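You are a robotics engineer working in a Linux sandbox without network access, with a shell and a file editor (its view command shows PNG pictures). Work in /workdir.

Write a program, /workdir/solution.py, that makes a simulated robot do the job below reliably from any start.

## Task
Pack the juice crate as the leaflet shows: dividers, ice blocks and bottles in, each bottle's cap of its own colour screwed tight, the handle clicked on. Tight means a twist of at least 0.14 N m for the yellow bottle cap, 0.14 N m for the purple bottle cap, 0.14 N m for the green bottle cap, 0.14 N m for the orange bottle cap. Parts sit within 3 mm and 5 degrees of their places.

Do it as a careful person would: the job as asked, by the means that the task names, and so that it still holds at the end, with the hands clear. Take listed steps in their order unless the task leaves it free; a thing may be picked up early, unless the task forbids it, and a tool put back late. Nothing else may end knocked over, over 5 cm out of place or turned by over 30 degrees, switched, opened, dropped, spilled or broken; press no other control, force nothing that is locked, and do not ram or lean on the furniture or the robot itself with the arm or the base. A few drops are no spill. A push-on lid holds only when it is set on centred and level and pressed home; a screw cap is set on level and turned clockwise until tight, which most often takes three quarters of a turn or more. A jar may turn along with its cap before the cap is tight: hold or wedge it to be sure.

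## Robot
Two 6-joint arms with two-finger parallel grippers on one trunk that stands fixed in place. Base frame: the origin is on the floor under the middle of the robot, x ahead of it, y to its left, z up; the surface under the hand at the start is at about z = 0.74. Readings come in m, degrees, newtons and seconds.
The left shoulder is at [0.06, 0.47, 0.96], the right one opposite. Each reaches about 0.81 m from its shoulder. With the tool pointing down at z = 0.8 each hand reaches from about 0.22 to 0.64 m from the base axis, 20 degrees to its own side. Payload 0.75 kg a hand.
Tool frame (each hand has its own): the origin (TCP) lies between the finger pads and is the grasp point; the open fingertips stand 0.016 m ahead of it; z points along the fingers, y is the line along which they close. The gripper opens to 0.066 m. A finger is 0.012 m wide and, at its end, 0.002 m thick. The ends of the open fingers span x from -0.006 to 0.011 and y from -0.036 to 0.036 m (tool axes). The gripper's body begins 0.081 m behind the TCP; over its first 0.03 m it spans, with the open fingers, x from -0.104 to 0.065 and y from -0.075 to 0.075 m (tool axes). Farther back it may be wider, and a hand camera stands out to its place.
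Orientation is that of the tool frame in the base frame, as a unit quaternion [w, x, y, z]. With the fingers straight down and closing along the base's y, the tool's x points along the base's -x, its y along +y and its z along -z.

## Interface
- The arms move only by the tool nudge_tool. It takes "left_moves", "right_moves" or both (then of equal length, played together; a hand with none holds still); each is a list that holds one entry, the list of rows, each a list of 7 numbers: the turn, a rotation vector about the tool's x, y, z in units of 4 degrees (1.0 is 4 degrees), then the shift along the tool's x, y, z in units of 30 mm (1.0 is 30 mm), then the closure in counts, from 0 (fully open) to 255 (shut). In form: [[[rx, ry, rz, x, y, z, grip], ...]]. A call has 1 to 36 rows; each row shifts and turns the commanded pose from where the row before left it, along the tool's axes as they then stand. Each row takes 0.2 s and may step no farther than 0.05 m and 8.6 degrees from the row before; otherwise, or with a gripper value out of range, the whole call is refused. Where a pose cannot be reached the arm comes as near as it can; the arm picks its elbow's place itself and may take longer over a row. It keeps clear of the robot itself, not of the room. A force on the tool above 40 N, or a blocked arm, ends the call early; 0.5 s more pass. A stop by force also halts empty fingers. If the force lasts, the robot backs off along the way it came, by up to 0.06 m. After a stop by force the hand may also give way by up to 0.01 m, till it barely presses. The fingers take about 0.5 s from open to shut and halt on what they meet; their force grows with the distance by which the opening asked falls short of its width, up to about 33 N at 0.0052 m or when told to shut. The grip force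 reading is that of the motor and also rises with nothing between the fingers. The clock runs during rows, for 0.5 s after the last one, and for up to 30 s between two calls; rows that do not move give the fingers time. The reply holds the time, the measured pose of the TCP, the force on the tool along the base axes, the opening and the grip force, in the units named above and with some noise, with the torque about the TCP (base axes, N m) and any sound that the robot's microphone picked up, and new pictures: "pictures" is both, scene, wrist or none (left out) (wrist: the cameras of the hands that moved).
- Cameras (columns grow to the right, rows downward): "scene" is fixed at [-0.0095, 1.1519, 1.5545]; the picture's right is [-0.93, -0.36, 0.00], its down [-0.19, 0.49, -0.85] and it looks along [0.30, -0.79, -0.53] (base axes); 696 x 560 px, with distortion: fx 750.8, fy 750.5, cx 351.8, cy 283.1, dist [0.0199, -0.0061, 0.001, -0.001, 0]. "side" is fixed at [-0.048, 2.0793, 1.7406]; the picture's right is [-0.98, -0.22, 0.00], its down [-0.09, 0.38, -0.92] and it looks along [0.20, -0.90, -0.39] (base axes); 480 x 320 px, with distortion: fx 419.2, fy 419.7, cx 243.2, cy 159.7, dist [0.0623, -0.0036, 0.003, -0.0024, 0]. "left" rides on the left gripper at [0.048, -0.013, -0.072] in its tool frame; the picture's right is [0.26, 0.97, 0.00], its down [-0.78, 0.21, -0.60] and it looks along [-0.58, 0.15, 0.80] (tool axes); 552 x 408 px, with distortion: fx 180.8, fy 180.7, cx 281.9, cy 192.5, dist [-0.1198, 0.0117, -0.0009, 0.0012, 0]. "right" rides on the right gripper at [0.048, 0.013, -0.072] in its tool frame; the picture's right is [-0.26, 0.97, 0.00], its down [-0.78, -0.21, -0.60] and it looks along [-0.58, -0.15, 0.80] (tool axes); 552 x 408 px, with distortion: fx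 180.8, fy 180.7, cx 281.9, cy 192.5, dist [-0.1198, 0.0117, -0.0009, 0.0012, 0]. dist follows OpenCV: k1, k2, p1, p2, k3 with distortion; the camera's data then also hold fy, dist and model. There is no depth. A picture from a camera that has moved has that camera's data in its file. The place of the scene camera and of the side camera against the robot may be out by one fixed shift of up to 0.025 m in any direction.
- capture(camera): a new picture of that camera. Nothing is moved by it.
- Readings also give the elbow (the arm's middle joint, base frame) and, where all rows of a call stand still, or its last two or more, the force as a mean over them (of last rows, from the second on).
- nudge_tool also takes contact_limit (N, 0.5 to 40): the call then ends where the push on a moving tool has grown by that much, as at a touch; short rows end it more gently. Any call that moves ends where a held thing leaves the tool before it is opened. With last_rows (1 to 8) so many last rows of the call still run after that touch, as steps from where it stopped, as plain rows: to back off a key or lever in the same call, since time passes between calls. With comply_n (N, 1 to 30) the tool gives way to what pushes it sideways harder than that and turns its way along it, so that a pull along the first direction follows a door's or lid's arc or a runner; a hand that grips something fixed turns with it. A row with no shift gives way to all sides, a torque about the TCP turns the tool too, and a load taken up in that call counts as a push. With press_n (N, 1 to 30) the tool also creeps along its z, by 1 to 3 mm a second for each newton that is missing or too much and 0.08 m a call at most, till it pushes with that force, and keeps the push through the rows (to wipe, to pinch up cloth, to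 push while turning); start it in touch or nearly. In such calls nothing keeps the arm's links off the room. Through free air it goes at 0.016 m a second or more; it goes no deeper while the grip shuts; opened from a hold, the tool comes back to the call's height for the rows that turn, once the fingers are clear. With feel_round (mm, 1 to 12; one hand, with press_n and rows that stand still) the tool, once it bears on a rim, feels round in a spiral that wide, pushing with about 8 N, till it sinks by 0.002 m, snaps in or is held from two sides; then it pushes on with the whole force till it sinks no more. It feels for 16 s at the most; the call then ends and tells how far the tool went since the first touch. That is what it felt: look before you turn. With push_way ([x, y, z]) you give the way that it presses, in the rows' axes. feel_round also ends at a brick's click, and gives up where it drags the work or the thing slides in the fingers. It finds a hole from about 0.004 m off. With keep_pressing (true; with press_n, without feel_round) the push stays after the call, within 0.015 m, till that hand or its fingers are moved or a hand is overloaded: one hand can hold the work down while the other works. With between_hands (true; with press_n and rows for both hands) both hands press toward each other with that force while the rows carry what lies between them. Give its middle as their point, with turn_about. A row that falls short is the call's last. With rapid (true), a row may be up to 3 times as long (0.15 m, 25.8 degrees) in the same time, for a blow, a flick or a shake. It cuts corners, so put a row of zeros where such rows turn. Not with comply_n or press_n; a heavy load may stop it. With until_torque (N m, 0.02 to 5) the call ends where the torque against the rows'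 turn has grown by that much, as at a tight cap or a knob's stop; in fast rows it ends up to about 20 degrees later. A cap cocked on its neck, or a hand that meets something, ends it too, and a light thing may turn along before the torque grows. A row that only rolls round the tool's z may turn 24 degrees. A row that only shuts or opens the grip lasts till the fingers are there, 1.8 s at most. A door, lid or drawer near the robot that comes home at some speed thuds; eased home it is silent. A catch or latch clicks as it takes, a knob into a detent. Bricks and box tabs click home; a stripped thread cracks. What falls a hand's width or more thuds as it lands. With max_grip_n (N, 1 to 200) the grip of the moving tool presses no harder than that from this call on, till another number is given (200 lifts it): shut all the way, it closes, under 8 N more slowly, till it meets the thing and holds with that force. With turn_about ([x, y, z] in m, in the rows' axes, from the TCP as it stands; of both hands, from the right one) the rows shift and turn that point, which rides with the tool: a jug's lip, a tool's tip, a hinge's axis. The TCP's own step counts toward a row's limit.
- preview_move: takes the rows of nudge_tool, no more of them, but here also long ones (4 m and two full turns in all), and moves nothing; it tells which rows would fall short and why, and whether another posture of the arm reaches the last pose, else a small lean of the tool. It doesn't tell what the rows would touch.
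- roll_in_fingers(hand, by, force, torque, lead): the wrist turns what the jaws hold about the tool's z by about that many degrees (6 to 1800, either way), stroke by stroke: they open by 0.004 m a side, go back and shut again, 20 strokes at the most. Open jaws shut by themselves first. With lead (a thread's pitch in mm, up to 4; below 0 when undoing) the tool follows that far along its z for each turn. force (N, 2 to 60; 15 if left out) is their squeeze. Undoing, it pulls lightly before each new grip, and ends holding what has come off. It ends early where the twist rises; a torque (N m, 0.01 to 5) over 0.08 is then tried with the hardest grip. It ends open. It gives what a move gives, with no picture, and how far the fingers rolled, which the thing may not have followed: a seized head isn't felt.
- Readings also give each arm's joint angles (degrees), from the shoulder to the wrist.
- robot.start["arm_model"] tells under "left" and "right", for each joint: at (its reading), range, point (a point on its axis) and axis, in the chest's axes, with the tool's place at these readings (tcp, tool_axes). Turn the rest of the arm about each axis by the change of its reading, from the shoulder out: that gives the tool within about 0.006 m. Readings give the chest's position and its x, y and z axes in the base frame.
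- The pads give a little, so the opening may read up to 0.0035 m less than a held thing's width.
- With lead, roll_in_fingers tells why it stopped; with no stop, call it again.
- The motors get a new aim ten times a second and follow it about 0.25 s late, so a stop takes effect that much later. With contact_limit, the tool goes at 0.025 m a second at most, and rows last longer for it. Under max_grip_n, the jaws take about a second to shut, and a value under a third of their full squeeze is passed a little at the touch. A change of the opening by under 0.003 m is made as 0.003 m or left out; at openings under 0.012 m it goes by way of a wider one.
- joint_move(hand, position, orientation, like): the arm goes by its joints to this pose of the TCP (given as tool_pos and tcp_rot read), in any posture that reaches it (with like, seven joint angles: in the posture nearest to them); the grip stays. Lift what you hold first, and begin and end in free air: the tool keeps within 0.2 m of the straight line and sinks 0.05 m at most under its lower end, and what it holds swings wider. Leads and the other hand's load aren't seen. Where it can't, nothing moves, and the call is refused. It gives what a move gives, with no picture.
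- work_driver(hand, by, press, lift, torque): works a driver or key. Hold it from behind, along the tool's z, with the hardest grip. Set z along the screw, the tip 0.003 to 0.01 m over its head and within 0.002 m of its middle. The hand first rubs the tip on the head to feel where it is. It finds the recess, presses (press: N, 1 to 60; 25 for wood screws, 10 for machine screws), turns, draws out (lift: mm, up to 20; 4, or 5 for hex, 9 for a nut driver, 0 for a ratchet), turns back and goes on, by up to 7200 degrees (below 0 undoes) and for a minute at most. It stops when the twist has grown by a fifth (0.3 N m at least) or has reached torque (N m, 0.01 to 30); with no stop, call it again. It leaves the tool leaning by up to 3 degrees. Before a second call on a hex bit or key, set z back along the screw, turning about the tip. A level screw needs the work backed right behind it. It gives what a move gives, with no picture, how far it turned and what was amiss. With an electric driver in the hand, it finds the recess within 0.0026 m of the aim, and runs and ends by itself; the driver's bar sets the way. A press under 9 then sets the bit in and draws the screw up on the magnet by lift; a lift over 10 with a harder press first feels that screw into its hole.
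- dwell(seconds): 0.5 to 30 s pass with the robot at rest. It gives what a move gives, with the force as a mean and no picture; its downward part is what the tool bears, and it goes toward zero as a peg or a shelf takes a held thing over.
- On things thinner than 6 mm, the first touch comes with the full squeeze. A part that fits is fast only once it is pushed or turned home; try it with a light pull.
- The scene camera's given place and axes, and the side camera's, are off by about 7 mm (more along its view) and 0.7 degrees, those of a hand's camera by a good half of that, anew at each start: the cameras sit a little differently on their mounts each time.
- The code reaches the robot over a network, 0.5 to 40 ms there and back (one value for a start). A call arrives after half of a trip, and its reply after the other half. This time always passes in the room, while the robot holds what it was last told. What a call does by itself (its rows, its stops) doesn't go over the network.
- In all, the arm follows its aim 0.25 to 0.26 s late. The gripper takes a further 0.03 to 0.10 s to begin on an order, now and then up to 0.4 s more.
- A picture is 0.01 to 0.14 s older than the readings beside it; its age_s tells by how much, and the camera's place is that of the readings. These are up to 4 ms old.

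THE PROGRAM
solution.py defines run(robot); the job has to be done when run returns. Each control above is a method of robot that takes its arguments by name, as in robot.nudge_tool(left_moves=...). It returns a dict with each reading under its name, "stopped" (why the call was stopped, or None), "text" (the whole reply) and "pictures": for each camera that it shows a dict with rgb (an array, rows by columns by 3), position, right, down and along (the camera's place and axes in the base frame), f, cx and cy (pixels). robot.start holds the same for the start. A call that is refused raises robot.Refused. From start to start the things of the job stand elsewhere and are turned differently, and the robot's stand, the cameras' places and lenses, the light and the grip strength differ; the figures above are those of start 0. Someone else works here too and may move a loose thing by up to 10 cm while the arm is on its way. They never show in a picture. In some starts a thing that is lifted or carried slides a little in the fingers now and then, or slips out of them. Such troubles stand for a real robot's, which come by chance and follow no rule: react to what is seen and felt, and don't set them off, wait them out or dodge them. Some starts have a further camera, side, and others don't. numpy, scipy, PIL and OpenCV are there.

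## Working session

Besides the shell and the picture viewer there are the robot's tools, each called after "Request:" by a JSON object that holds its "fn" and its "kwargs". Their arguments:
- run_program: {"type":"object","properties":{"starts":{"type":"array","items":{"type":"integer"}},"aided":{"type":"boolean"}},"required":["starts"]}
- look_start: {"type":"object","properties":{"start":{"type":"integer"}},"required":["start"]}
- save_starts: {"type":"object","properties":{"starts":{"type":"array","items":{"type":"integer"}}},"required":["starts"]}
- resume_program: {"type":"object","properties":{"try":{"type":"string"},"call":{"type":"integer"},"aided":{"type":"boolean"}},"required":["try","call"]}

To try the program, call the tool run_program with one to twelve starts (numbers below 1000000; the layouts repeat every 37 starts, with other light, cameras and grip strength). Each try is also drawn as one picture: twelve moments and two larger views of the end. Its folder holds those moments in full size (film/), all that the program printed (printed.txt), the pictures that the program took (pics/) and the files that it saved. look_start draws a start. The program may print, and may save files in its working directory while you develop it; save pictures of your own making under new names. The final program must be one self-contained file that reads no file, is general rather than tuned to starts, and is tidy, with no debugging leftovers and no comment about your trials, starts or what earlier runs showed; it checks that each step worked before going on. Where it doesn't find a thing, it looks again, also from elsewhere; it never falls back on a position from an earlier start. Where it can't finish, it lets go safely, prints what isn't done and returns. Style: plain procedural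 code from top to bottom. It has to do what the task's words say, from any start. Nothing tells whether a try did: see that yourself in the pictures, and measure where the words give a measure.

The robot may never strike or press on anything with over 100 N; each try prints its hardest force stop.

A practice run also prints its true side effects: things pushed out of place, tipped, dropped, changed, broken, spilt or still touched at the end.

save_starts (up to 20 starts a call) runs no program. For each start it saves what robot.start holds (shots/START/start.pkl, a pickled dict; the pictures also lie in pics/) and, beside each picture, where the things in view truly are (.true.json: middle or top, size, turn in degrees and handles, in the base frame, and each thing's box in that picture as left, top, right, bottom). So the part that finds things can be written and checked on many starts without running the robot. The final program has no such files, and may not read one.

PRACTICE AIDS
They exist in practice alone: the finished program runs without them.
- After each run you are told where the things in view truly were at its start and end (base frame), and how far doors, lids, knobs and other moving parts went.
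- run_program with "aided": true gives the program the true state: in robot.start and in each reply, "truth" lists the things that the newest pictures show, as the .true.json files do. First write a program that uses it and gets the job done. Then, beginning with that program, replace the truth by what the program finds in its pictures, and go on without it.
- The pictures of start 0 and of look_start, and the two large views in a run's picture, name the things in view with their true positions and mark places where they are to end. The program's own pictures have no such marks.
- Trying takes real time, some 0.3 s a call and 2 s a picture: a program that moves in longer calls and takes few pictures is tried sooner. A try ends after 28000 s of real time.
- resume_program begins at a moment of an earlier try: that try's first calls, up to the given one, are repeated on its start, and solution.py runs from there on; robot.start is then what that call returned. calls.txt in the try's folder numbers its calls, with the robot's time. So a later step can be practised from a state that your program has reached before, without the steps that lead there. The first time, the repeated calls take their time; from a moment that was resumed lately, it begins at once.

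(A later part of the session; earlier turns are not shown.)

```bash
cd /workdir; python3 -c "
import pickle,cv2,numpy as np
for nm,rng in (('b',range(7,13)),('c',range(13,19))):
  ims=[]
  for i in rng:
    s=pickle.load(open(f'shots/{i}/start.pkl','rb'))
    ims.append(s['pictures']['scene']['rgb'][:,:,::-1])
  cv2.imwrite(f'v/{nm}.png',np.vstack([np.hstack(ims[:3]),np.hstack(ims[3:])]))
"
```

```text
(no output)
```

View /workdir/v/b.png

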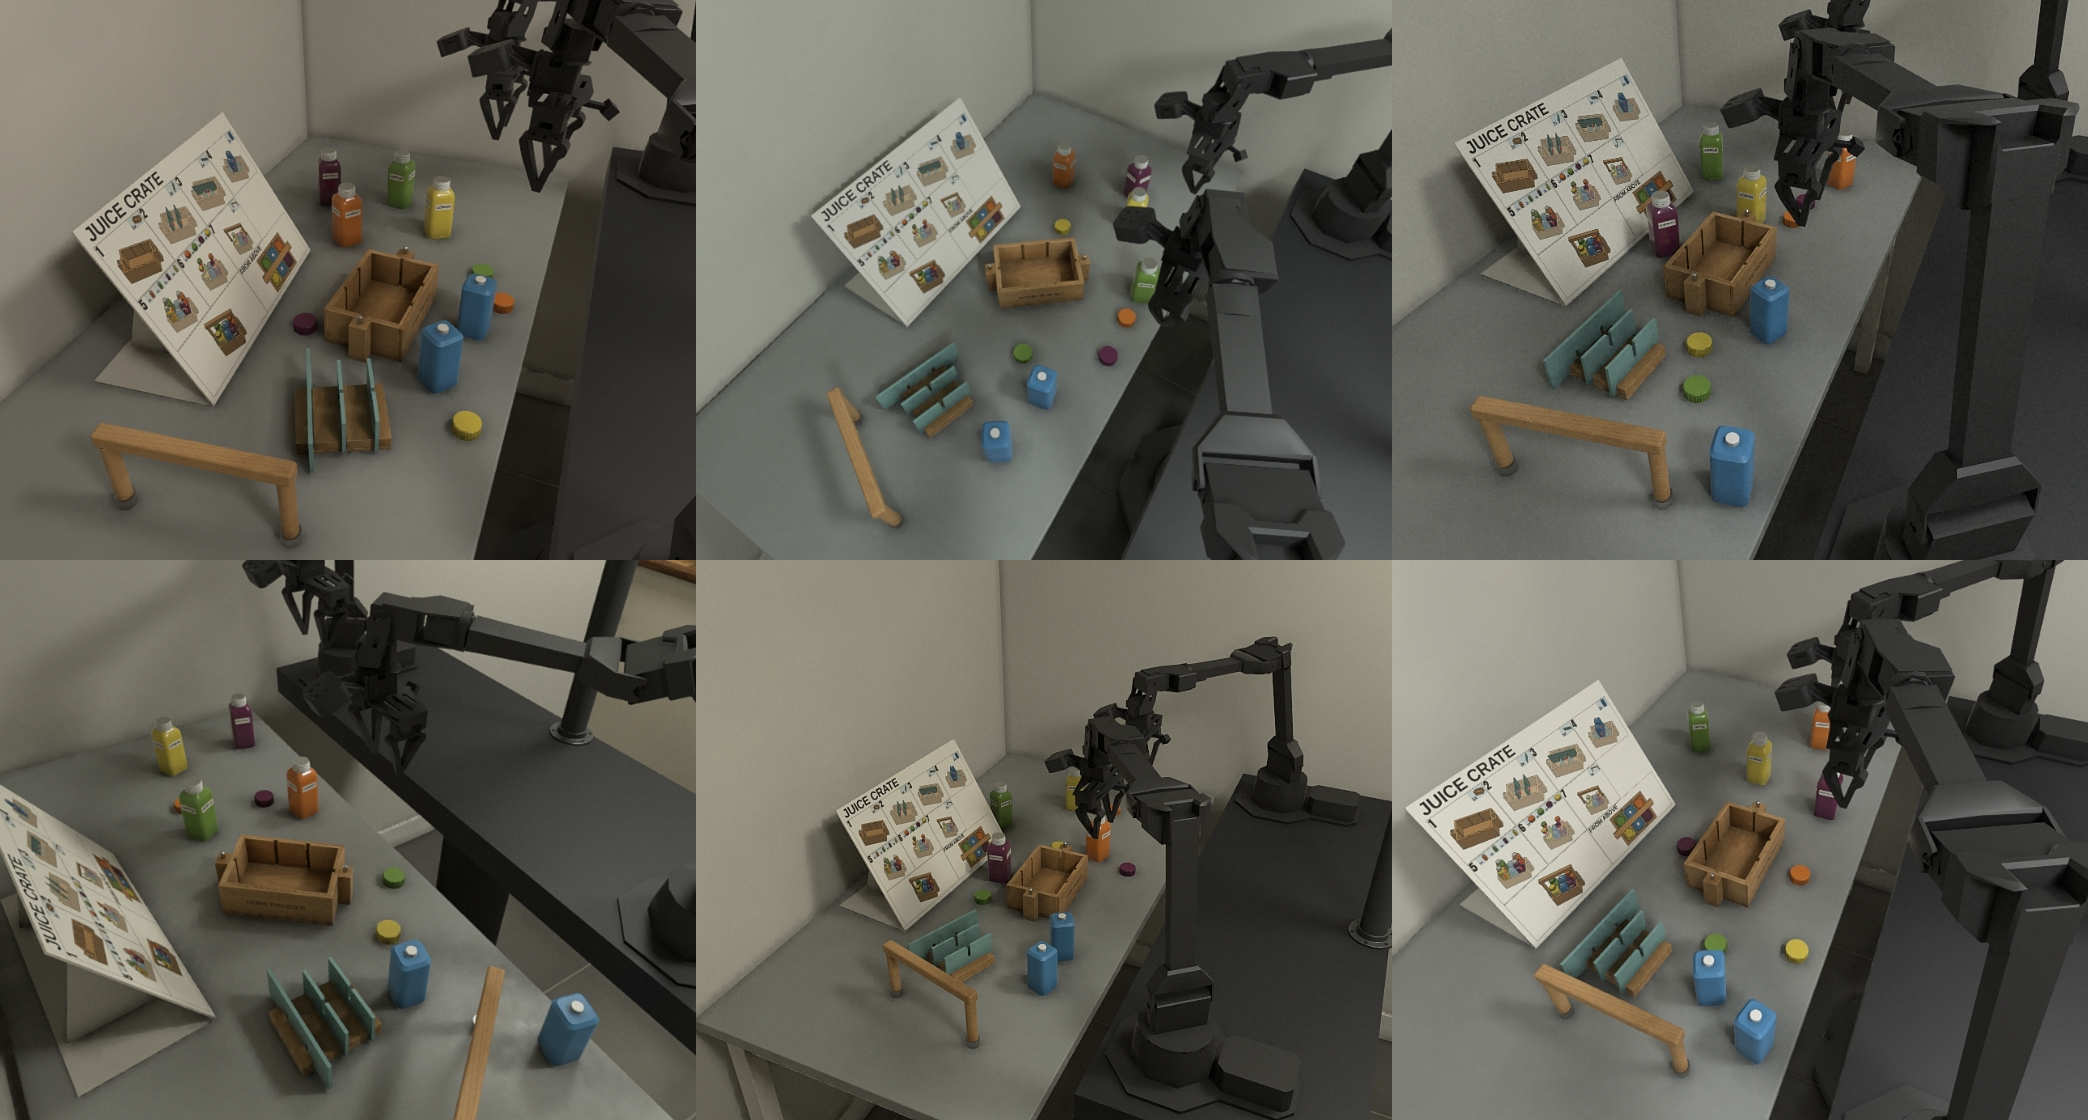

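View /workdir/v/c.png

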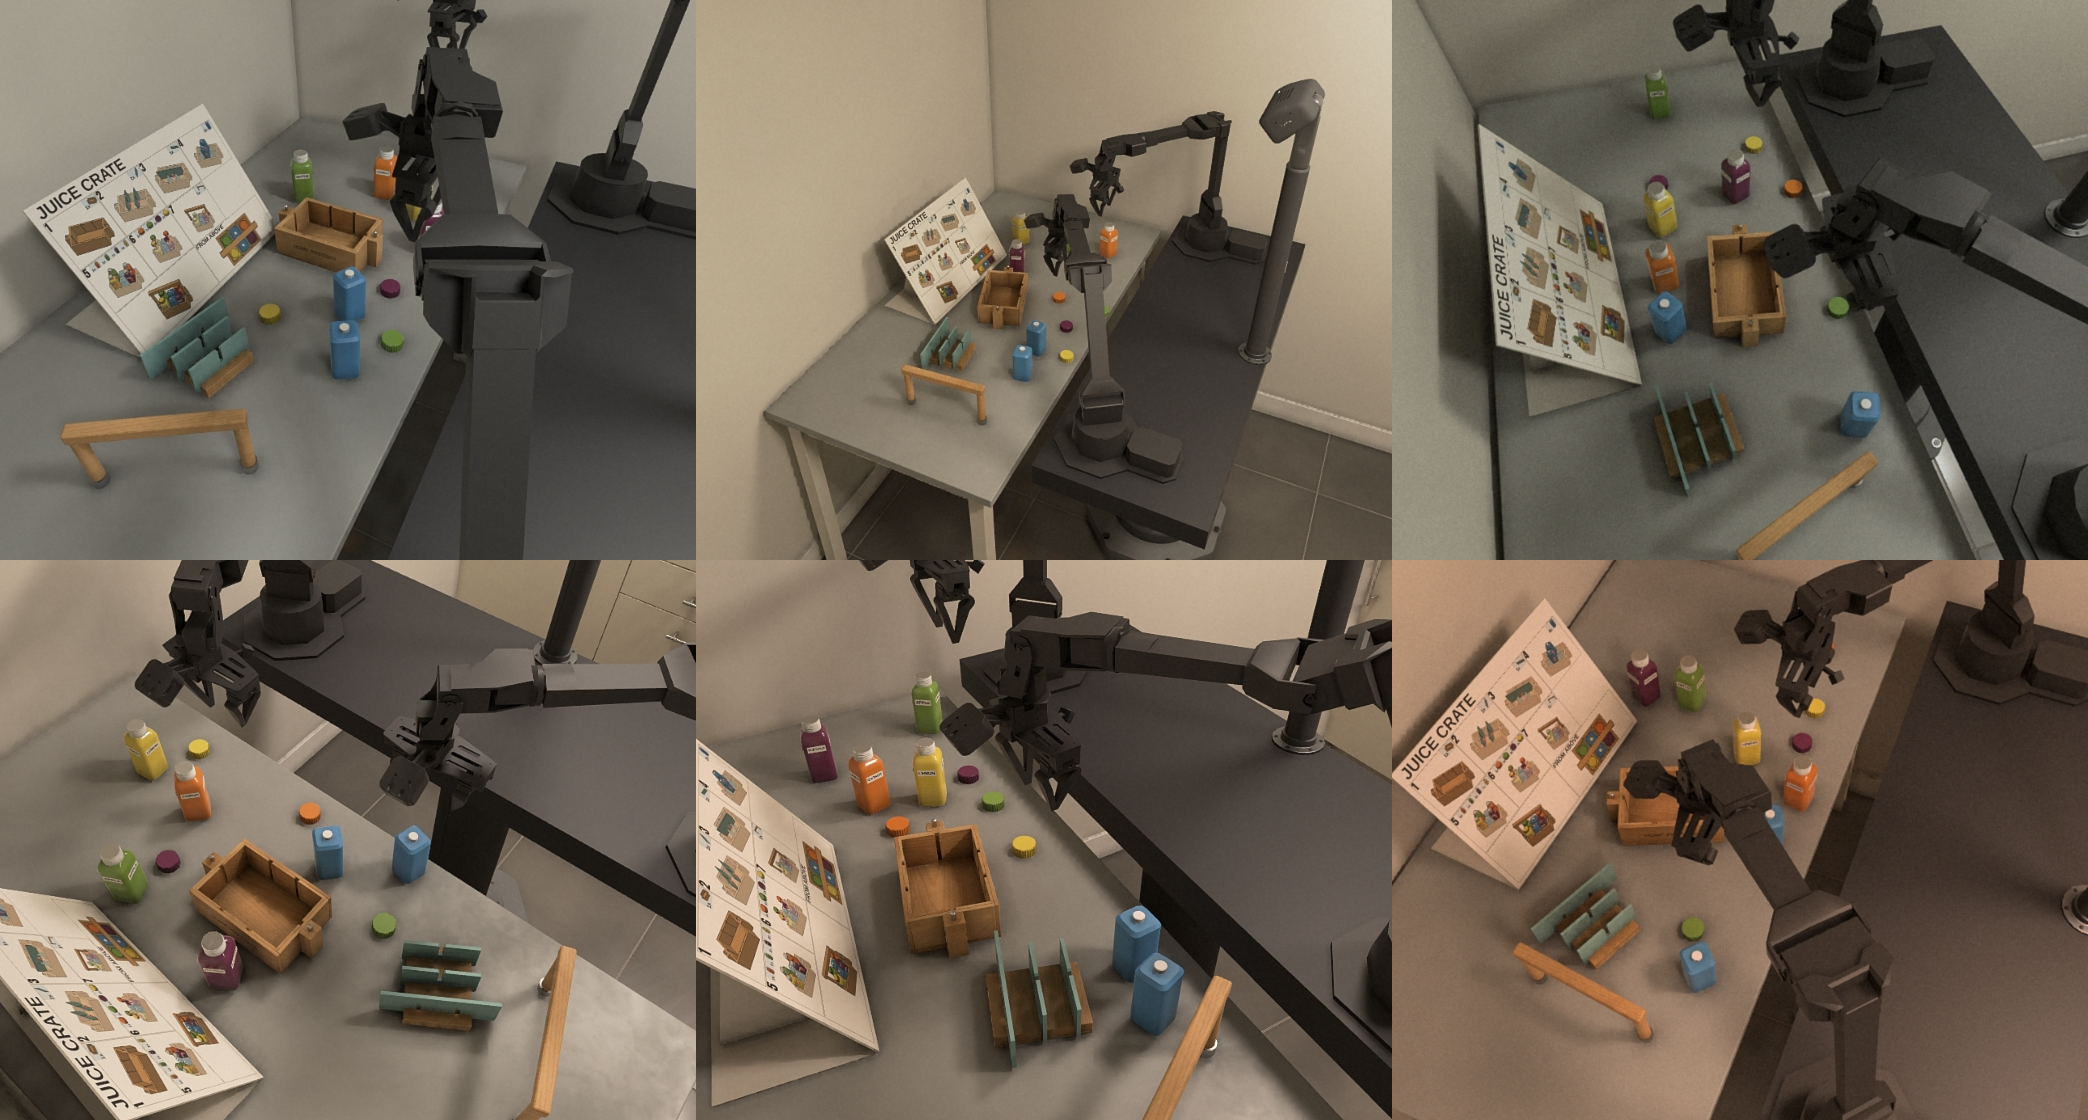

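```bash
cd /workdir; mkdir -p dev; cat > dev/base0.py <<'EOF'
import numpy as np, pickle, time, os
from scipy.spatial.transform import Rotation as Rot
LOG=[]
def q2R(q): return Rot.from_quat([q[1],q[2],q[3],q[0]]).as_matrix()
def down(yaw=0,pitch=0,roll=0):
    return Rot.from_euler('z',yaw,degrees=True).as_matrix()@Rot.from_euler('y',pitch,degrees=True).as_matrix()@Rot.from_euler('x',roll,degrees=True).as_matrix()@np.diag([-1.,1,-1])
S={}
def init(robot):
    S['r']=robot; S['last']=robot.start
    for h in('left','right'):
        S[h]=dict(p=np.array(robot.start[h+'_tool_pos']),R=q2R(robot.start[h+'_tcp_rot']),g=0)
    LOG.append(('start',robot.start))
def rows_to(h,p,R,g,step=0.03,ang=7,extra=0):
    c=S[h]; p=np.array(p,float)
    rv=Rot.from_matrix(c['R'].T@R).as_rotvec()
    n=int(max(1,np.ceil(np.linalg.norm(p-c['p'])/step),np.ceil(np.degrees(np.linalg.norm(rv))/ang)))
    rows=[];Rc=c['R'];dp=(p-c['p'])/n
    for i in range(n):
        rows.append([*(np.degrees(rv)/n/4),*(Rc.T@dp/0.03),g]); Rc=Rc@Rot.from_rotvec(rv/n).as_matrix()
    rows+= [[0,0,0,0,0,0,g]]*extra
    c['p']=p;c['R']=R;c['g']=g
    return [[float(x) for x in r] for r in rows]
def go(h,p,R,g=None,pics=None,tag='',step=0.03,extra=0,**kw):
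    g=S[h]['g'] if g is None else g
    rows=rows_to(h,p,R,g,step=step,extra=extra)
    while rows:
        a=dict(kw); a[h+'_moves']=[rows[:36]]; rows=rows[36:]
        if pics and not rows: a['pictures']=pics
        t=time.time(); r=S['r'].nudge_tool(**a)
    S['last']=r
    pm=np.array(r[h+'_tool_pos']);Rm=q2R(r[h+'_tcp_rot'])
    print(tag,h,'t',r['t'],'cmd',np.round(p,4),'err mm',np.round((pm-p)*1e3,1),'deg',np.round(np.degrees(Rot.from_matrix(Rm@R.T).as_rotvec()),2),'F',r[h+'_force'],'T',r[h+'_torque'],'w',r[h+'_width'],'stop',r['stopped'],'wall %.1f'%(time.time()-t))
    LOG.append((tag,dict(r,cmd_p=np.array(p),cmd_R=R,hand=h)))
    return r
def save(): pickle.dump(LOG,open('log.pkl','wb'))
EOF
cat dev/base0.py > solution.py; cat >> solution.py <<'EOF'
def run(robot):
    init(robot)
    print(os.getcwd(), os.listdir('.'), os.cpu_count())
    print([a for a in dir(robot) if not a.startswith('_')])
    L=S['left']
    for i in range(2): r=go('left',L['p'],L['R'],tag='zero')
    print(r['text']); print(r.keys())
    go('right',[0.3,-0.3,1.05],down(0),tag='park')
    go('left',[0.45,0.0,1.0],down(0),pics='both',tag='a')
    print(S['last']['text'])
    for i in range(2): go('left',L['p'],L['R'],tag='zero')
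    for i in range(8): go('left',L['p']+[0.001,0,0],L['R'],tag='1mm')
    for i in range(8): go('left',L['p']+[-0.001,0,0],L['R'],tag='-1mm')
    for i in range(6): go('left',L['p']+[0,0.001,0],L['R'],tag='1mm y')
    for i in range(6): go('left',L['p']+[0,0,0.001],L['R'],tag='1mm z')
    for i in range(6): go('left',L['p']+[0,0,-0.001],L['R'],tag='-1mm z')
    go('left',[0.60,0.1,0.97],down(0,-20),pics='wrist',tag='leaf')
    go('left',[0.62,0.0,0.93],down(0,-20),pics='wrist',tag='leaf')
    go('left',[0.61,-0.09,0.92],down(0,-10),pics='wrist',tag='leaf')
    for yaw in (0,-45,-90):
        for z in (0.93,0.88,0.845):
            go('left',[0.516,-0.005,z],down(yaw),pics='wrist',tag='crate')
        go('left',[0.516,-0.005,0.93],down(yaw),tag='up')
    save()
EOF
```

```text
(no output)
```

Request:
{"fn": "run_program", "kwargs": {"starts": [0], "aided": true}}

```text
start 0: the program ran to its end; ended at 50 s after 55 calls; force stops 0; side effects: none; picture: runs/002_start0/film.png
truly, at the start (base frame, m): juice crate middle [0.516, -0.005, 0.78], turned -179.0 degrees; short divider middle [0.463, 0.234, 0.775], turned -105.0 degrees; short divider middle [0.504, 0.223, 0.775], turned -105.0 degrees; long divider middle [0.544, 0.211, 0.775], turned -105.0 degrees; ice block middle [0.533, 0.524, 0.792], turned -147.0 degrees; ice block middle [0.309, 0.42, 0.792], turned 22.0 degrees; lemon juice bottle middle [0.514, -0.182, 0.8], turned 7.0 degrees; beetroot juice bottle middle [0.403, -0.352, 0.8], turned -16.0 degrees; apple juice bottle middle [0.591, -0.408, 0.8], turned -127.0 degrees; carrot juice bottle middle [0.33, -0.298, 0.8], turned -168.0 degrees; yellow bottle cap middle [0.319, -0.062, 0.748], turned 84.0 degrees;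 purple bottle cap middle [0.399, -0.191, 0.748], turned 66.0 degrees; green bottle cap middle [0.359, 0.22, 0.748], turned -174.0 degrees; orange bottle cap middle [0.479, -0.404, 0.748], turned 169.0 degrees; carrying handle middle [0.566, 0.362, 0.804], turned -7.0 degrees; divider rack middle [0.504, 0.223, 0.751], turned -105.0 degrees
truly, at the end (base frame, m): juice crate middle [0.516, -0.005, 0.78], turned -179.0 degrees; short divider middle [0.463, 0.234, 0.775], turned -105.0 degrees; short divider middle [0.504, 0.223, 0.775], turned -105.0 degrees; long divider middle [0.544, 0.211, 0.775], turned -105.0 degrees; ice block middle [0.533, 0.524, 0.792], turned -147.0 degrees; ice block middle [0.309, 0.42, 0.792], turned 22.0 degrees; lemon juice bottle middle [0.514, -0.182, 0.8], turned 7.0 degrees; beetroot juice bottle middle [0.403, -0.352, 0.8], turned -16.0 degrees; apple juice bottle middle [0.591, -0.408, 0.8], turned -127.0 degrees; carrot juice bottle middle [0.33, -0.298, 0.8], turned -168.0 degrees; yellow bottle cap middle [0.319, -0.062, 0.748], turned 84.0 degrees; purple bottle cap middle [0.399, -0.191, 0.748], turned 66.0 degrees; green bottle cap middle [0.359, 0.22, 0.748], turned -174.0 degrees; orange bottle cap middle [0.479, -0.404, 0.748], turned 169.0 degrees; carrying handle middle [0.566, 0.362, 0.804], turned -7.0 degrees; divider rack middle [0.504, 0.223, 0.751], turned -105.0 degrees
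F [3.7, -7.0, 2.2] T [0.08, 0.04, 0.03] w 0.066 stop None wall 0.9
leaf left t 33.5 cmd [0.6  0.1  0.97] err mm [-64.9  37.1   4.6] deg [0.8  2.28 0.72] F [4.5, -4.5, 0.6] T [0.02, 0.09, 0.01] w 0.066 stop None wall 2.0
leaf left t 34.8 cmd [0.62 0.   0.93] err mm [-76.2  78.5  35.8] deg [-0.02  1.11  0.11] F [-1.5, 0.6, -1.0] T [-0.07, -0.01, -0.02] w 0.066 stop None wall 1.4
leaf left t 35.5 cmd [ 0.61 -0.09  0.92] err mm [-66.3 168.5  45. ] deg [ 0.1  -8.89  0.12] F [-0.3, 0.8, 0.1] T [-0.06, -0.04, 0.01] w 0.066 stop None wall 1.1
crate left t 37.2 cmd [ 0.516 -0.005  0.93 ] err mm [-66.2 166.6  19.8] deg [ 0.8  -8.38  0.23] F [2.1, -3.1, 0.0] T [0.08, 0.02, -0.02] w 0.066 stop None wall 1.5
crate left t 38.1 cmd [ 0.516 -0.005  0.88 ] err mm [-61.  165.7  34.4] deg [-0.23 -9.4   0.11] F [0.1, -0.7, 1.4] T [0.04, 0.09, 0.01] w 0.066 stop None wall 1.4
crate left t 39.1 cmd [ 0.516 -0.005  0.845] err mm [-55.6 165.4  35.1] deg [-0.34 -9.4   0.  ] F [0.3, -0.4, 1.4] T [0.07, 0.08, 0.01] w 0.066 stop None wall 1.1
up left t 40.2 cmd [ 0.516 -0.005  0.93 ] err mm [-67.7 171.9  13.6] deg [ 1.15 -8.15  0.23] F [-1.0, 0.2, -1.3] T [-0.05, -0.04, 0.01] w 0.066 stop None wall 0.7
crate left t 42.2 cmd [ 0.516 -0.005  0.93 ] err mm [-67.1 171.   17.8] deg [ 1.09 -8.15  0.2 ] F [-0.8, 0.6, -1.3] T [-0.04, -0.06, -0.03] w 0.066 stop None wall 1.9
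crate left t 43.1 cmd [ 0.516 -0.005  0.88 ] err mm [-58.8 167.   33.6] deg [-0.11 -9.27 -0.1 ] F [0.8, 0.1, 0.9] T [0.02, 0.05, 0.02] w 0.066 stop None wall 1.1
crate left t 44.0 cmd [ 0.516 -0.005  0.845] err mm [-52.6 167.3  33.5] deg [-0.16 -9.38 -0.1 ] F [1.1, -0.6, 1.8] T [0.04, 0.09, 0.0] w 0.066 stop None wall 1.5
up left t 45.2 cmd [ 0.516 -0.005  0.93 ] err mm [-66.4 171.3  14.1] deg [ 1.33 -7.88  0.2 ] F [0.7, -0.5, -1.8] T [-0.01, -0.1, 0.01] w 0.066 stop None wall 0.9
crate left t 47.1 cmd [ 0.516 -0.005  0.93 ] err mm [-66.4 170.4  17.7] deg [ 1.05 -8.03  0.41] F [0.2, 0.5, -0.5] T [-0.08, -0.04, 0.0] w 0.066 stop None wall 1.8
crate left t 48.0 cmd [ 0.516 -0.005  0.88 ] err mm [-59.2 164.9  34.2] deg [-0.08 -9.33 -0.16] F [-0.2, 0.1, 2.4] T [0.01, 0.08, 0.02] w 0.066 stop None wall 1.1
crate left t 49.0 cmd [ 0.516 -0.005  0.845] err mm [-53.  166.4  34.6] deg [-0.08 -9.33 -0.08] F [0.1, -1.1, 1.2] T [0.0, 0.08, 0.01] w 0.066 stop None wall 1.1
up left t 50.1 cmd [ 0.516 -0.005  0.93 ] err mm [-67.1 170.   13.7] deg [ 1.38 -7.86  0.24] F [-0.5, -0.1, -2.6] T [-0.04, -0.08, 0.01] w 0.066 stop None wall 0.8
```

```bash
cd /workdir; ls runs runs/*; head -c 9000 runs/002_start0/printed.txt; head -20 runs/002_start0/calls.txt
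```

```text
runs:
002_start0

runs/002_start0:
calls.txt
film
film.png
log.pkl
pics
printed.txt
solution.py
/workdir/runs/002_start0 ['.link', 'solution.py', 'printed.txt', 'pics'] 2
['Refused', 'start']
zero left t 0.8 cmd [0.2722 0.0961 1.0577] err mm [-0.1  0.   0. ] deg [0. 0. 0.] F [-0.5, 1.6, -0.9] T [-0.08, -0.06, 0.01] w 0.066 stop None wall 0.7
zero left t 1.5 cmd [0.2722 0.0961 1.0577] err mm [-0.1  0.   0.1] deg [0. 0. 0.] F [-0.2, 0.5, -0.5] T [-0.03, -0.06, -0.01] w 0.066 stop None wall 0.6
t: 1.5
left_tool_pos: [0.2721, 0.0961, 1.0578]
left_tcp_rot: [-0.004, 0.002, 1.0, 0.007]
left_force: [-0.2, 0.5, -0.5]
left_mean force: [-0.61, 1.08, -0.66]
left_torque: [-0.03, -0.06, -0.01]
left_width: 0.066
left_finger_force: 0.0
left_joint angles: [60.4, 14.8, 0.0, 70.9, 0.1, 95.4, 60.2]
left_elbow: [0.1259, 0.3528, 1.2349]
right_tool_pos: [0.2688, -0.1058, 1.0745]
right_tcp_rot: [-0.003, -0.002, 1.0, -0.007]
right_force: [0.2, 0.1, 0.0]
right_mean force: [0.03, 0.12, 0.11]
right_torque: [0.0, 0.01, 0.04]
right_width: 0.066
right_finger_force: 0.1
right_joint angles: [60.2, 12.9, 0.0, 70.4, 0.0, 97.6, 60.0]
right_elbow: [0.1221, -0.3621, 1.2387]
left joints allow a turn about the tool's z of: [230.0, -110.0]
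chest position: [-0.0, -0.0001, 0.96]
chest axes: [[1.0, 0.0, 0.0], [0.0, 1.0, 0.0], [0.0, 0.0, 1.0]]
dict_keys(['stopped', 'text', 't', 'left_tool_pos', 'left_tcp_rot', 'left_force', 'left_mean force', 'left_torque', 'left_width', 'left_finger_force', 'left_joint angles', 'left_elbow', 'right_tool_pos', 'right_tcp_rot', 'right_force', 'right_mean force', 'right_torque', 'right_width', 'right_finger_force', 'right_joint angles', 'right_elbow', "left joints allow a turn about the tool's z of", 'chest position', 'chest axes', 'truth', 'pictures'])
park right t 3.5 cmd [ 0.3  -0.3   1.05] err mm [ 0.2  1.6 -2.2] deg [-0.11  0.57 -0.11] F [2.4, 1.9, 0.8] T [-0.09, 0.05, 0.02] w 0.066 stop None wall 1.7
a left t 5.3 cmd [0.45 0.   1.  ] err mm [-61.8  34.2  19.9] deg [0.23 0.46 0.23] F [-1.7, 2.5, 0.0] T [-0.04, -0.06, 0.04] w 0.066 stop None wall 2.8
t: 5.3
left_tool_pos: [0.3882, 0.0342, 1.0199]
left_tcp_rot: [-0.004, -0.002, 1.0, 0.002]
left_force: [-1.7, 2.5, 0.0]
left_torque: [-0.04, -0.06, 0.04]
left_width: 0.066
left_finger_force: 0.0
left_joint angles: [53.0, 51.6, 0.0, 14.8, 0.2, 114.0, 53.2]
left_elbow: [0.2239, 0.2529, 1.1]
left hand out of reach, approached as far as the arm can: row 6 (row 6: the arm is stretched; short by 0.02 m and 0.0 degrees)
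right_tool_pos: [0.3, -0.2984, 1.0472]
right_tcp_rot: [-0.004, 0.001, 1.0, 0.0]
right_force: [1.6, 1.0, 0.5]
right_torque: [-0.03, 0.07, -0.01]
right_width: 0.066
right_finger_force: 0.1
right_joint angles: [35.3, -11.8, 0.0, 105.4, 0.3, 86.8, 35.4]
right_elbow: [0.0581, -0.4719, 1.2658]
left joints allow a turn about the tool's z of: [220.0, -120.0]
chest position: [-0.0, -0.0001, 0.96]
chest axes: [[1.0, 0.0, 0.0], [0.0, 1.0, 0.0], [0.0, 0.0, 1.0]]
zero left t 6.0 cmd [0.45 0.   1.  ] err mm [-61.7  34.   19.9] deg [0.23 0.46 0.23] F [-0.8, 1.7, 0.1] T [-0.06, -0.09, -0.01] w 0.066 stop None wall 0.6
zero left t 6.7 cmd [0.45 0.   1.  ] err mm [-61.7  34.   20. ] deg [0.23 0.46 0.23] F [-0.5, 0.9, -1.2] T [-0.08, -0.07, -0.02] w 0.066 stop None wall 0.6
1mm left t 7.5 cmd [0.451 0.    1.   ] err mm [-62.8  34.1  19.9] deg [0.34 0.46 0.23] F [-0.9, 1.0, -0.1] T [-0.08, -0.05, 0.04] w 0.066 stop None wall 0.6
1mm left t 8.2 cmd [0.452 0.    1.   ] err mm [-63.5  34.1  20.7] deg [0.23 0.34 0.11] F [-0.1, 1.0, 0.7] T [-0.07, -0.1, 0.04] w 0.066 stop None wall 0.6
1mm left t 8.9 cmd [0.453 0.    1.   ] err mm [-64.   34.4  20.5] deg [0.23 0.34 0.11] F [-0.2, 0.9, 0.7] T [-0.01, -0.07, 0.02] w 0.066 stop None wall 0.6
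1mm left t 9.7 cmd [0.454 0.    1.   ] err mm [-63.5  35.8  20.5] deg [0.23 0.46 0.23] F [-0.8, 1.1, 0.7] T [-0.06, -0.04, 0.01] w 0.066 stop None wall 0.6
1mm left t 10.4 cmd [0.455 0.    1.   ] err mm [-64.4  35.8  20.4] deg [0.23 0.46 0.23] F [-1.4, 0.9, 0.5] T [-0.03, -0.03, -0.02] w 0.066 stop None wall 0.6
1mm left t 11.1 cmd [0.456 0.    1.   ] err mm [-65.2  35.9  20.5] deg [0.23 0.46 0.11] F [0.1, 0.8, 0.2] T [-0.01, -0.03, 0.02] w 0.066 stop None wall 0.9
1mm left t 11.8 cmd [0.457 0.    1.   ] err mm [-66.   36.3  20.1] deg [0.23 0.46 0.11] F [-0.1, 1.0, 1.1] T [0.0, -0.07, 0.02] w 0.066 stop None wall 0.6
1mm left t 12.6 cmd [0.458 0.    1.   ] err mm [-66.5  36.6  20. ] deg [0.23 0.46 0.11] F [-1.0, 0.6, 0.1] T [-0.03, -0.05, 0.04] w 0.066 stop None wall 0.5
-1mm left t 13.3 cmd [0.457 0.    1.   ] err mm [-65.5  36.6  20. ] deg [0.23 0.46 0.11] F [-0.4, 0.0, -0.1] T [0.03, -0.01, -0.01] w 0.066 stop None wall 0.7
-1mm left t 14.0 cmd [0.456 0.    1.   ] err mm [-64.5  36.6  20.1] deg [0.23 0.46 0.11] F [0.3, 0.4, 0.1] T [0.01, 0.0, 0.04] w 0.066 stop None wall 0.7
-1mm left t 14.8 cmd [0.455 0.    1.   ] err mm [-63.5  36.6  20.1] deg [0.23 0.46 0.11] F [-0.4, 0.4, 0.3] T [-0.04, -0.08, 0.03] w 0.066 stop None wall 0.6
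-1mm left t 15.5 cmd [0.454 0.    1.   ] err mm [-62.5  36.5  20. ] deg [0.23 0.46 0.23] F [0.6, 0.1, -0.6] T [0.02, -0.01, -0.01] w 0.066 stop None wall 0.6
-1mm left t 16.2 cmd [0.453 0.    1.   ] err mm [-61.5  36.5  19.9] deg [0.23 0.46 0.23] F [-0.5, 0.2, 0.7] T [0.0, -0.04, 0.02] w 0.066 stop None wall 1.0
-1mm left t 17.2 cmd [0.452 0.    1.   ] err mm [-62.5  35.8   6.1] deg [1.37 1.26 0.23] F [2.7, -5.0, 0.4] T [0.05, 0.02, 0.02] w 0.066 stop None wall 0.8
-1mm left t 18.0 cmd [0.451 0.    1.   ] err mm [-61.7  36.1   6.3] deg [1.37 1.26 0.23] F [0.3, 0.0, -2.0] T [-0.06, -0.05, 0.01] w 0.066 stop None wall 0.5
-1mm left t 18.7 cmd [0.45 0.   1.  ] err mm [-61.6  35.4   6.3] deg [1.37 1.26 0.23] F [2.3, -3.4, 0.7] T [0.04, 0.02, 0.02] w 0.066 stop None wall 0.6
1mm y left t 19.4 cmd [0.45  0.001 1.   ] err mm [-62.6  35.8   6.4] deg [1.37 1.26 0.23] F [4.2, -6.1, 1.3] T [0.04, 0.03, -0.03] w 0.066 stop None wall 0.6
1mm y left t 20.1 cmd [0.45  0.002 1.   ] err mm [-62.8  34.8   5.7] deg [1.37 1.26 0.23] F [5.0, -6.1, 1.9] T [0.06, 0.04, 0.02] w 0.066 stop None wall 0.6
1mm y left t 20.9 cmd [0.45  0.003 1.   ] err mm [-62.9  33.9   5.7] deg [1.37 1.26 0.23] F [4.5, -4.9, 1.3] T [0.08, 0.05, 0.02] w 0.066 stop None wall 0.6
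1mm y left t 21.6 cmd [0.45  0.004 1.   ] err mm [-63.6  34.1   5.3] deg [1.37 1.26 0.23] F [5.1, -6.0, 1.5] T [0.06, 0.05, 0.03] w 0.066 stop None wall 0.9
1mm y left t 22.3 cmd [0.45  0.005 1.   ] err mm [-64.6  34.2   5.8] deg [1.37 1.26 0.11] F [4.2, -4.9, 2.4] T [0.05, 0.04, 0.03] w 0.066 stop None wall 0.6
1mm y left t 23.1 cmd [0.45  0.006 1.   ] err mm [-65.1  33.6   6.4] deg [1.37 1.26 0.11] F [4.0, -6.9, 1.8] T [0.08, 0.03, 0.03] w 0.066 stop None wall 0.5
1mm z left t 23.8 cmd [0.45  0.006 1.001] err mm [-64.7  34.    5.5] deg [1.37 1.26 0.11] F [2.4, -3.3, 0.5] T [0.0, 0.01, 0.03] w 0.066 stop None wall 0.5
1mm z left t 24.5 cmd [0.45  0.006 1.002] err mm [-64.3  34.2   6.1] deg [1.15 1.15 0.11] F [-0.9, 2.1, -1.7] T [-0.06, -0.07, 0.0] w 0.066 stop None wall 0.6
1mm z left t 25.2 cmd [0.45  0.006 1.003] err mm [-64.6  34.4   8.6] deg [1.15 1.03 0.11] F [-1.7, 2.9, -1.2] T [-0.07, -0.09, -0.05] w 0.066 stop None wall 0.6
1mm z left t 26.0 cmd [0.45  0.006 1.004] err mm [-64.8  34.5  10.7] deg [0.92 1.03 0.11] F [-2.8, 1.7, -2.9] T [-0.07, -0.03, 0.01] w 0.066 stop None wall 0.6
1mm z left t 26.7 cmd [0.45  0.006 1.005] err mm [-64.9  34.4  14.9] deg [0.57 0.69 0.11] F [-2.4, 3.7, -1.6] T [-0.03, -0.06, 0.02] w 0.066 stop None wall 1.0
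1mm z left t 27.4 cmd [0.45  0.006 1.006] err mm [-64.7  34.6  19.4] deg [0.23 0.46 0.11] F [-3.9, 4.3, -2.3] T [-0.05, -0.06, 0.02] w 0.066 stop None wall 0.6
-1mm z left t 28.2 cmd [0.45  0.006 1.005] err mm [-64.4  34.3  19. ] deg [0.23 0.46 0.11] F [1.4, -2.3, 2.4] T [0.04, 0.03, -0.01] w 0.066 stop None wall 0.6
-1mm z left t 28.9 cmd [0.45  0.006 1.004] err mm [-64.5  33.9  15.5] deg [0.46 0.69 0.11] F [2.2, -2.5, 1.6] T [0.11, 0.01, 0.03] w 0.066 stop None wall 0.6
-1mm z left t 29.6 cmd [0.45  0.006 1.003] err mm [-64.3  33.9  12.9] deg [0.8  0.92 0.11] F [3.6, -4.3, 1.3] T [0.09, 0.01, 0.0] w 0.066 stop None wall 0.6
-1mm z left t 30.4 cmd [0.45  0.006 1.002] err mm [-64.1  33.7  10.5] deg [1.03 1.03 0.11] F [3.1, -5.2, 1.2] T [0.07, 0.04, 0.03] w 0.066 stop None wall 0.6
-1mm z left t 31.1 cmd [0.45  0.006 1.001] err mm [-64.1  33.4   9.1] deg [1.03 1.15 0.11] F [3.5, -5.1, 1.9] T [0.09, 0.05, 0.01] w 0.066 stop None wall 0.5
-1mm z left t 31.8 cmd [0.45  0.006 1.   ] err mm [-64.2  34.1   5.7] deg [1.37 1.26 0.11] F [3.7, -7.0, 2.2] T [0.08, 0.04, 0.03] w 0.066 stop None wall 0.9
leaf left t 33.5 cmd [0.6  0.1  0.97] err mm [-64.9  37.1   4.6] deg [0.8  2.28 0.72] F [4.5, -4.5, 0.6] T [0.02, 0.09, 0.01] w 0.066 stop None wall 2.0
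leaf left t 34.8 cmd [0.62 0.   0.93] err mm [-76.2  78.5  35.8] deg [-0.02  1.11  0.11] F [-1.5, 0.6, -1.0] T [-0.07, -0.01, -0.02] w 0.066 stop None wall 1.4
leaf left t 35.5 cmd [ 0.61 -0.09  0.92] err mm [-66.3 168.5  45. ] deg [ 0.1  -8.89  0.12] F [-0.3, 0.8, 0.1] T [-0.06, -0.04, 0.01] w 0.066 stop None wall 1.1
crate left t 1 0.8 s nudge_tool
2 1.5 s nudge_tool
3 3.5 s nudge_tool
4 5.3 s nudge_tool
5 6.0 s nudge_tool
6 6.7 s nudge_tool
7 7.5 s nudge_tool
8 8.2 s nudge_tool
9 8.9 s nudge_tool
10 9.7 s nudge_tool
11 10.4 s nudge_tool
12 11.1 s nudge_tool
13 11.8 s nudge_tool
14 12.6 s nudge_tool
15 13.3 s nudge_tool
16 14.0 s nudge_tool
17 14.8 s nudge_tool
18 15.5 s nudge_tool
19 16.2 s nudge_tool
20 17.2 s nudge_tool
```

```bash
cd /workdir; ls runs/002_start0/pics; cat > dev/ut.py <<'EOF'
import pickle,cv2,numpy as np,json
def load(run): return pickle.load(open(f'/workdir/runs/{run}/log.pkl','rb'))
def sheet(ims,cols,scale=1,name='/workdir/v/a.png'):
    ims=[cv2.resize(i,None,fx=scale,fy=scale,interpolation=cv2.INTER_CUBIC) if scale!=1 else i for i in ims]
    h=max(i.shape[0] for i in ims);w=max(i.shape[1] for i in ims)
    rows=(len(ims)+cols-1)//cols
    out=np.zeros((rows*h,cols*w,3),np.uint8)
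    for k,i in enumerate(ims): out[k//cols*h:k//cols*h+i.shape[0],k%cols*w:k%cols*w+i.shape[1]]=i
    cv2.imwrite(name,out[:,:,::-1])
def proj(p,X):
    X=np.atleast_2d(X); R=np.array([p['right'],p['down'],p['along']]); c=(X-p['position'])@R.T
    x=c[:,0]/c[:,2];y=c[:,1]/c[:,2];k1,k2,p1,p2,k3=p['dist'];r2=x*x+y*y;g=1+k1*r2+k2*r2*r2+k3*r2**3
    return np.c_[p['f']*(x*g+2*p1*x*y+p2*(r2+2*x*x))+p['cx'],p['fy']*(y*g+p1*(r2+2*y*y)+2*p2*x*y)+p['cy']]
def ortho(p,z,x0,x1,y0,y1,res):
    xs=np.arange(x1,x0,-res);ys=np.arange(y1,y0,-res)
    Y,X=np.meshgrid(ys,xs)
    uv=proj(p,np.c_[X.ravel(),Y.ravel(),np.full(X.size,z)]).reshape(*X.shape,2).astype(np.float32)
    return cv2.remap(p['rgb'],uv[...,0],uv[...,1],cv2.INTER_LINEAR)
EOF
cd dev; python3 -c "
from ut import *
L=load('002_start0')
ims=[r['pictures']['left']['rgb'] for t,r in L if t in('leaf','crate')]
sheet([ims[2],ims[5]],2,1.8)
ims=[]
for i in range(20):
    s=pickle.load(open(f'../shots/{i}/start.pkl','rb'))
    o=ortho(s['pictures']['scene'],0.74,0.1,0.9,-0.6,0.6,0.003)
    cv2.rectangle(o,(int((0.6-0.115)/.003),int((0.9-0.425)/.003)),(int((0.6+0.115)/.003),int((0.9-0.295)/.003)),(255,0,0),1)
    cv2.putText(o,str(i),(5,20),0,0.7,(255,255,0),2)
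    ims.append(o)
sheet(ims,5,1,'/workdir/v/b.png')
"
```

```text
000_left.json
000_left.png
000_right.json
000_right.png
000_scene.json
000_scene.png
000_side.json
000_side.png
004_left.json
004_left.png
004_scene.json
004_scene.png
046_left.json
046_left.png
047_left.json
047_left.png
048_left.json
048_left.png
049_left.json
049_left.png
051_left.json
051_left.png
052_left.json
052_left.png
054_left.json
054_left.png
055_left.json
055_left.png
057_left.json
057_left.png
059_left.json
059_left.png
060_left.json
060_left.png
061_left.json
061_left.png
```

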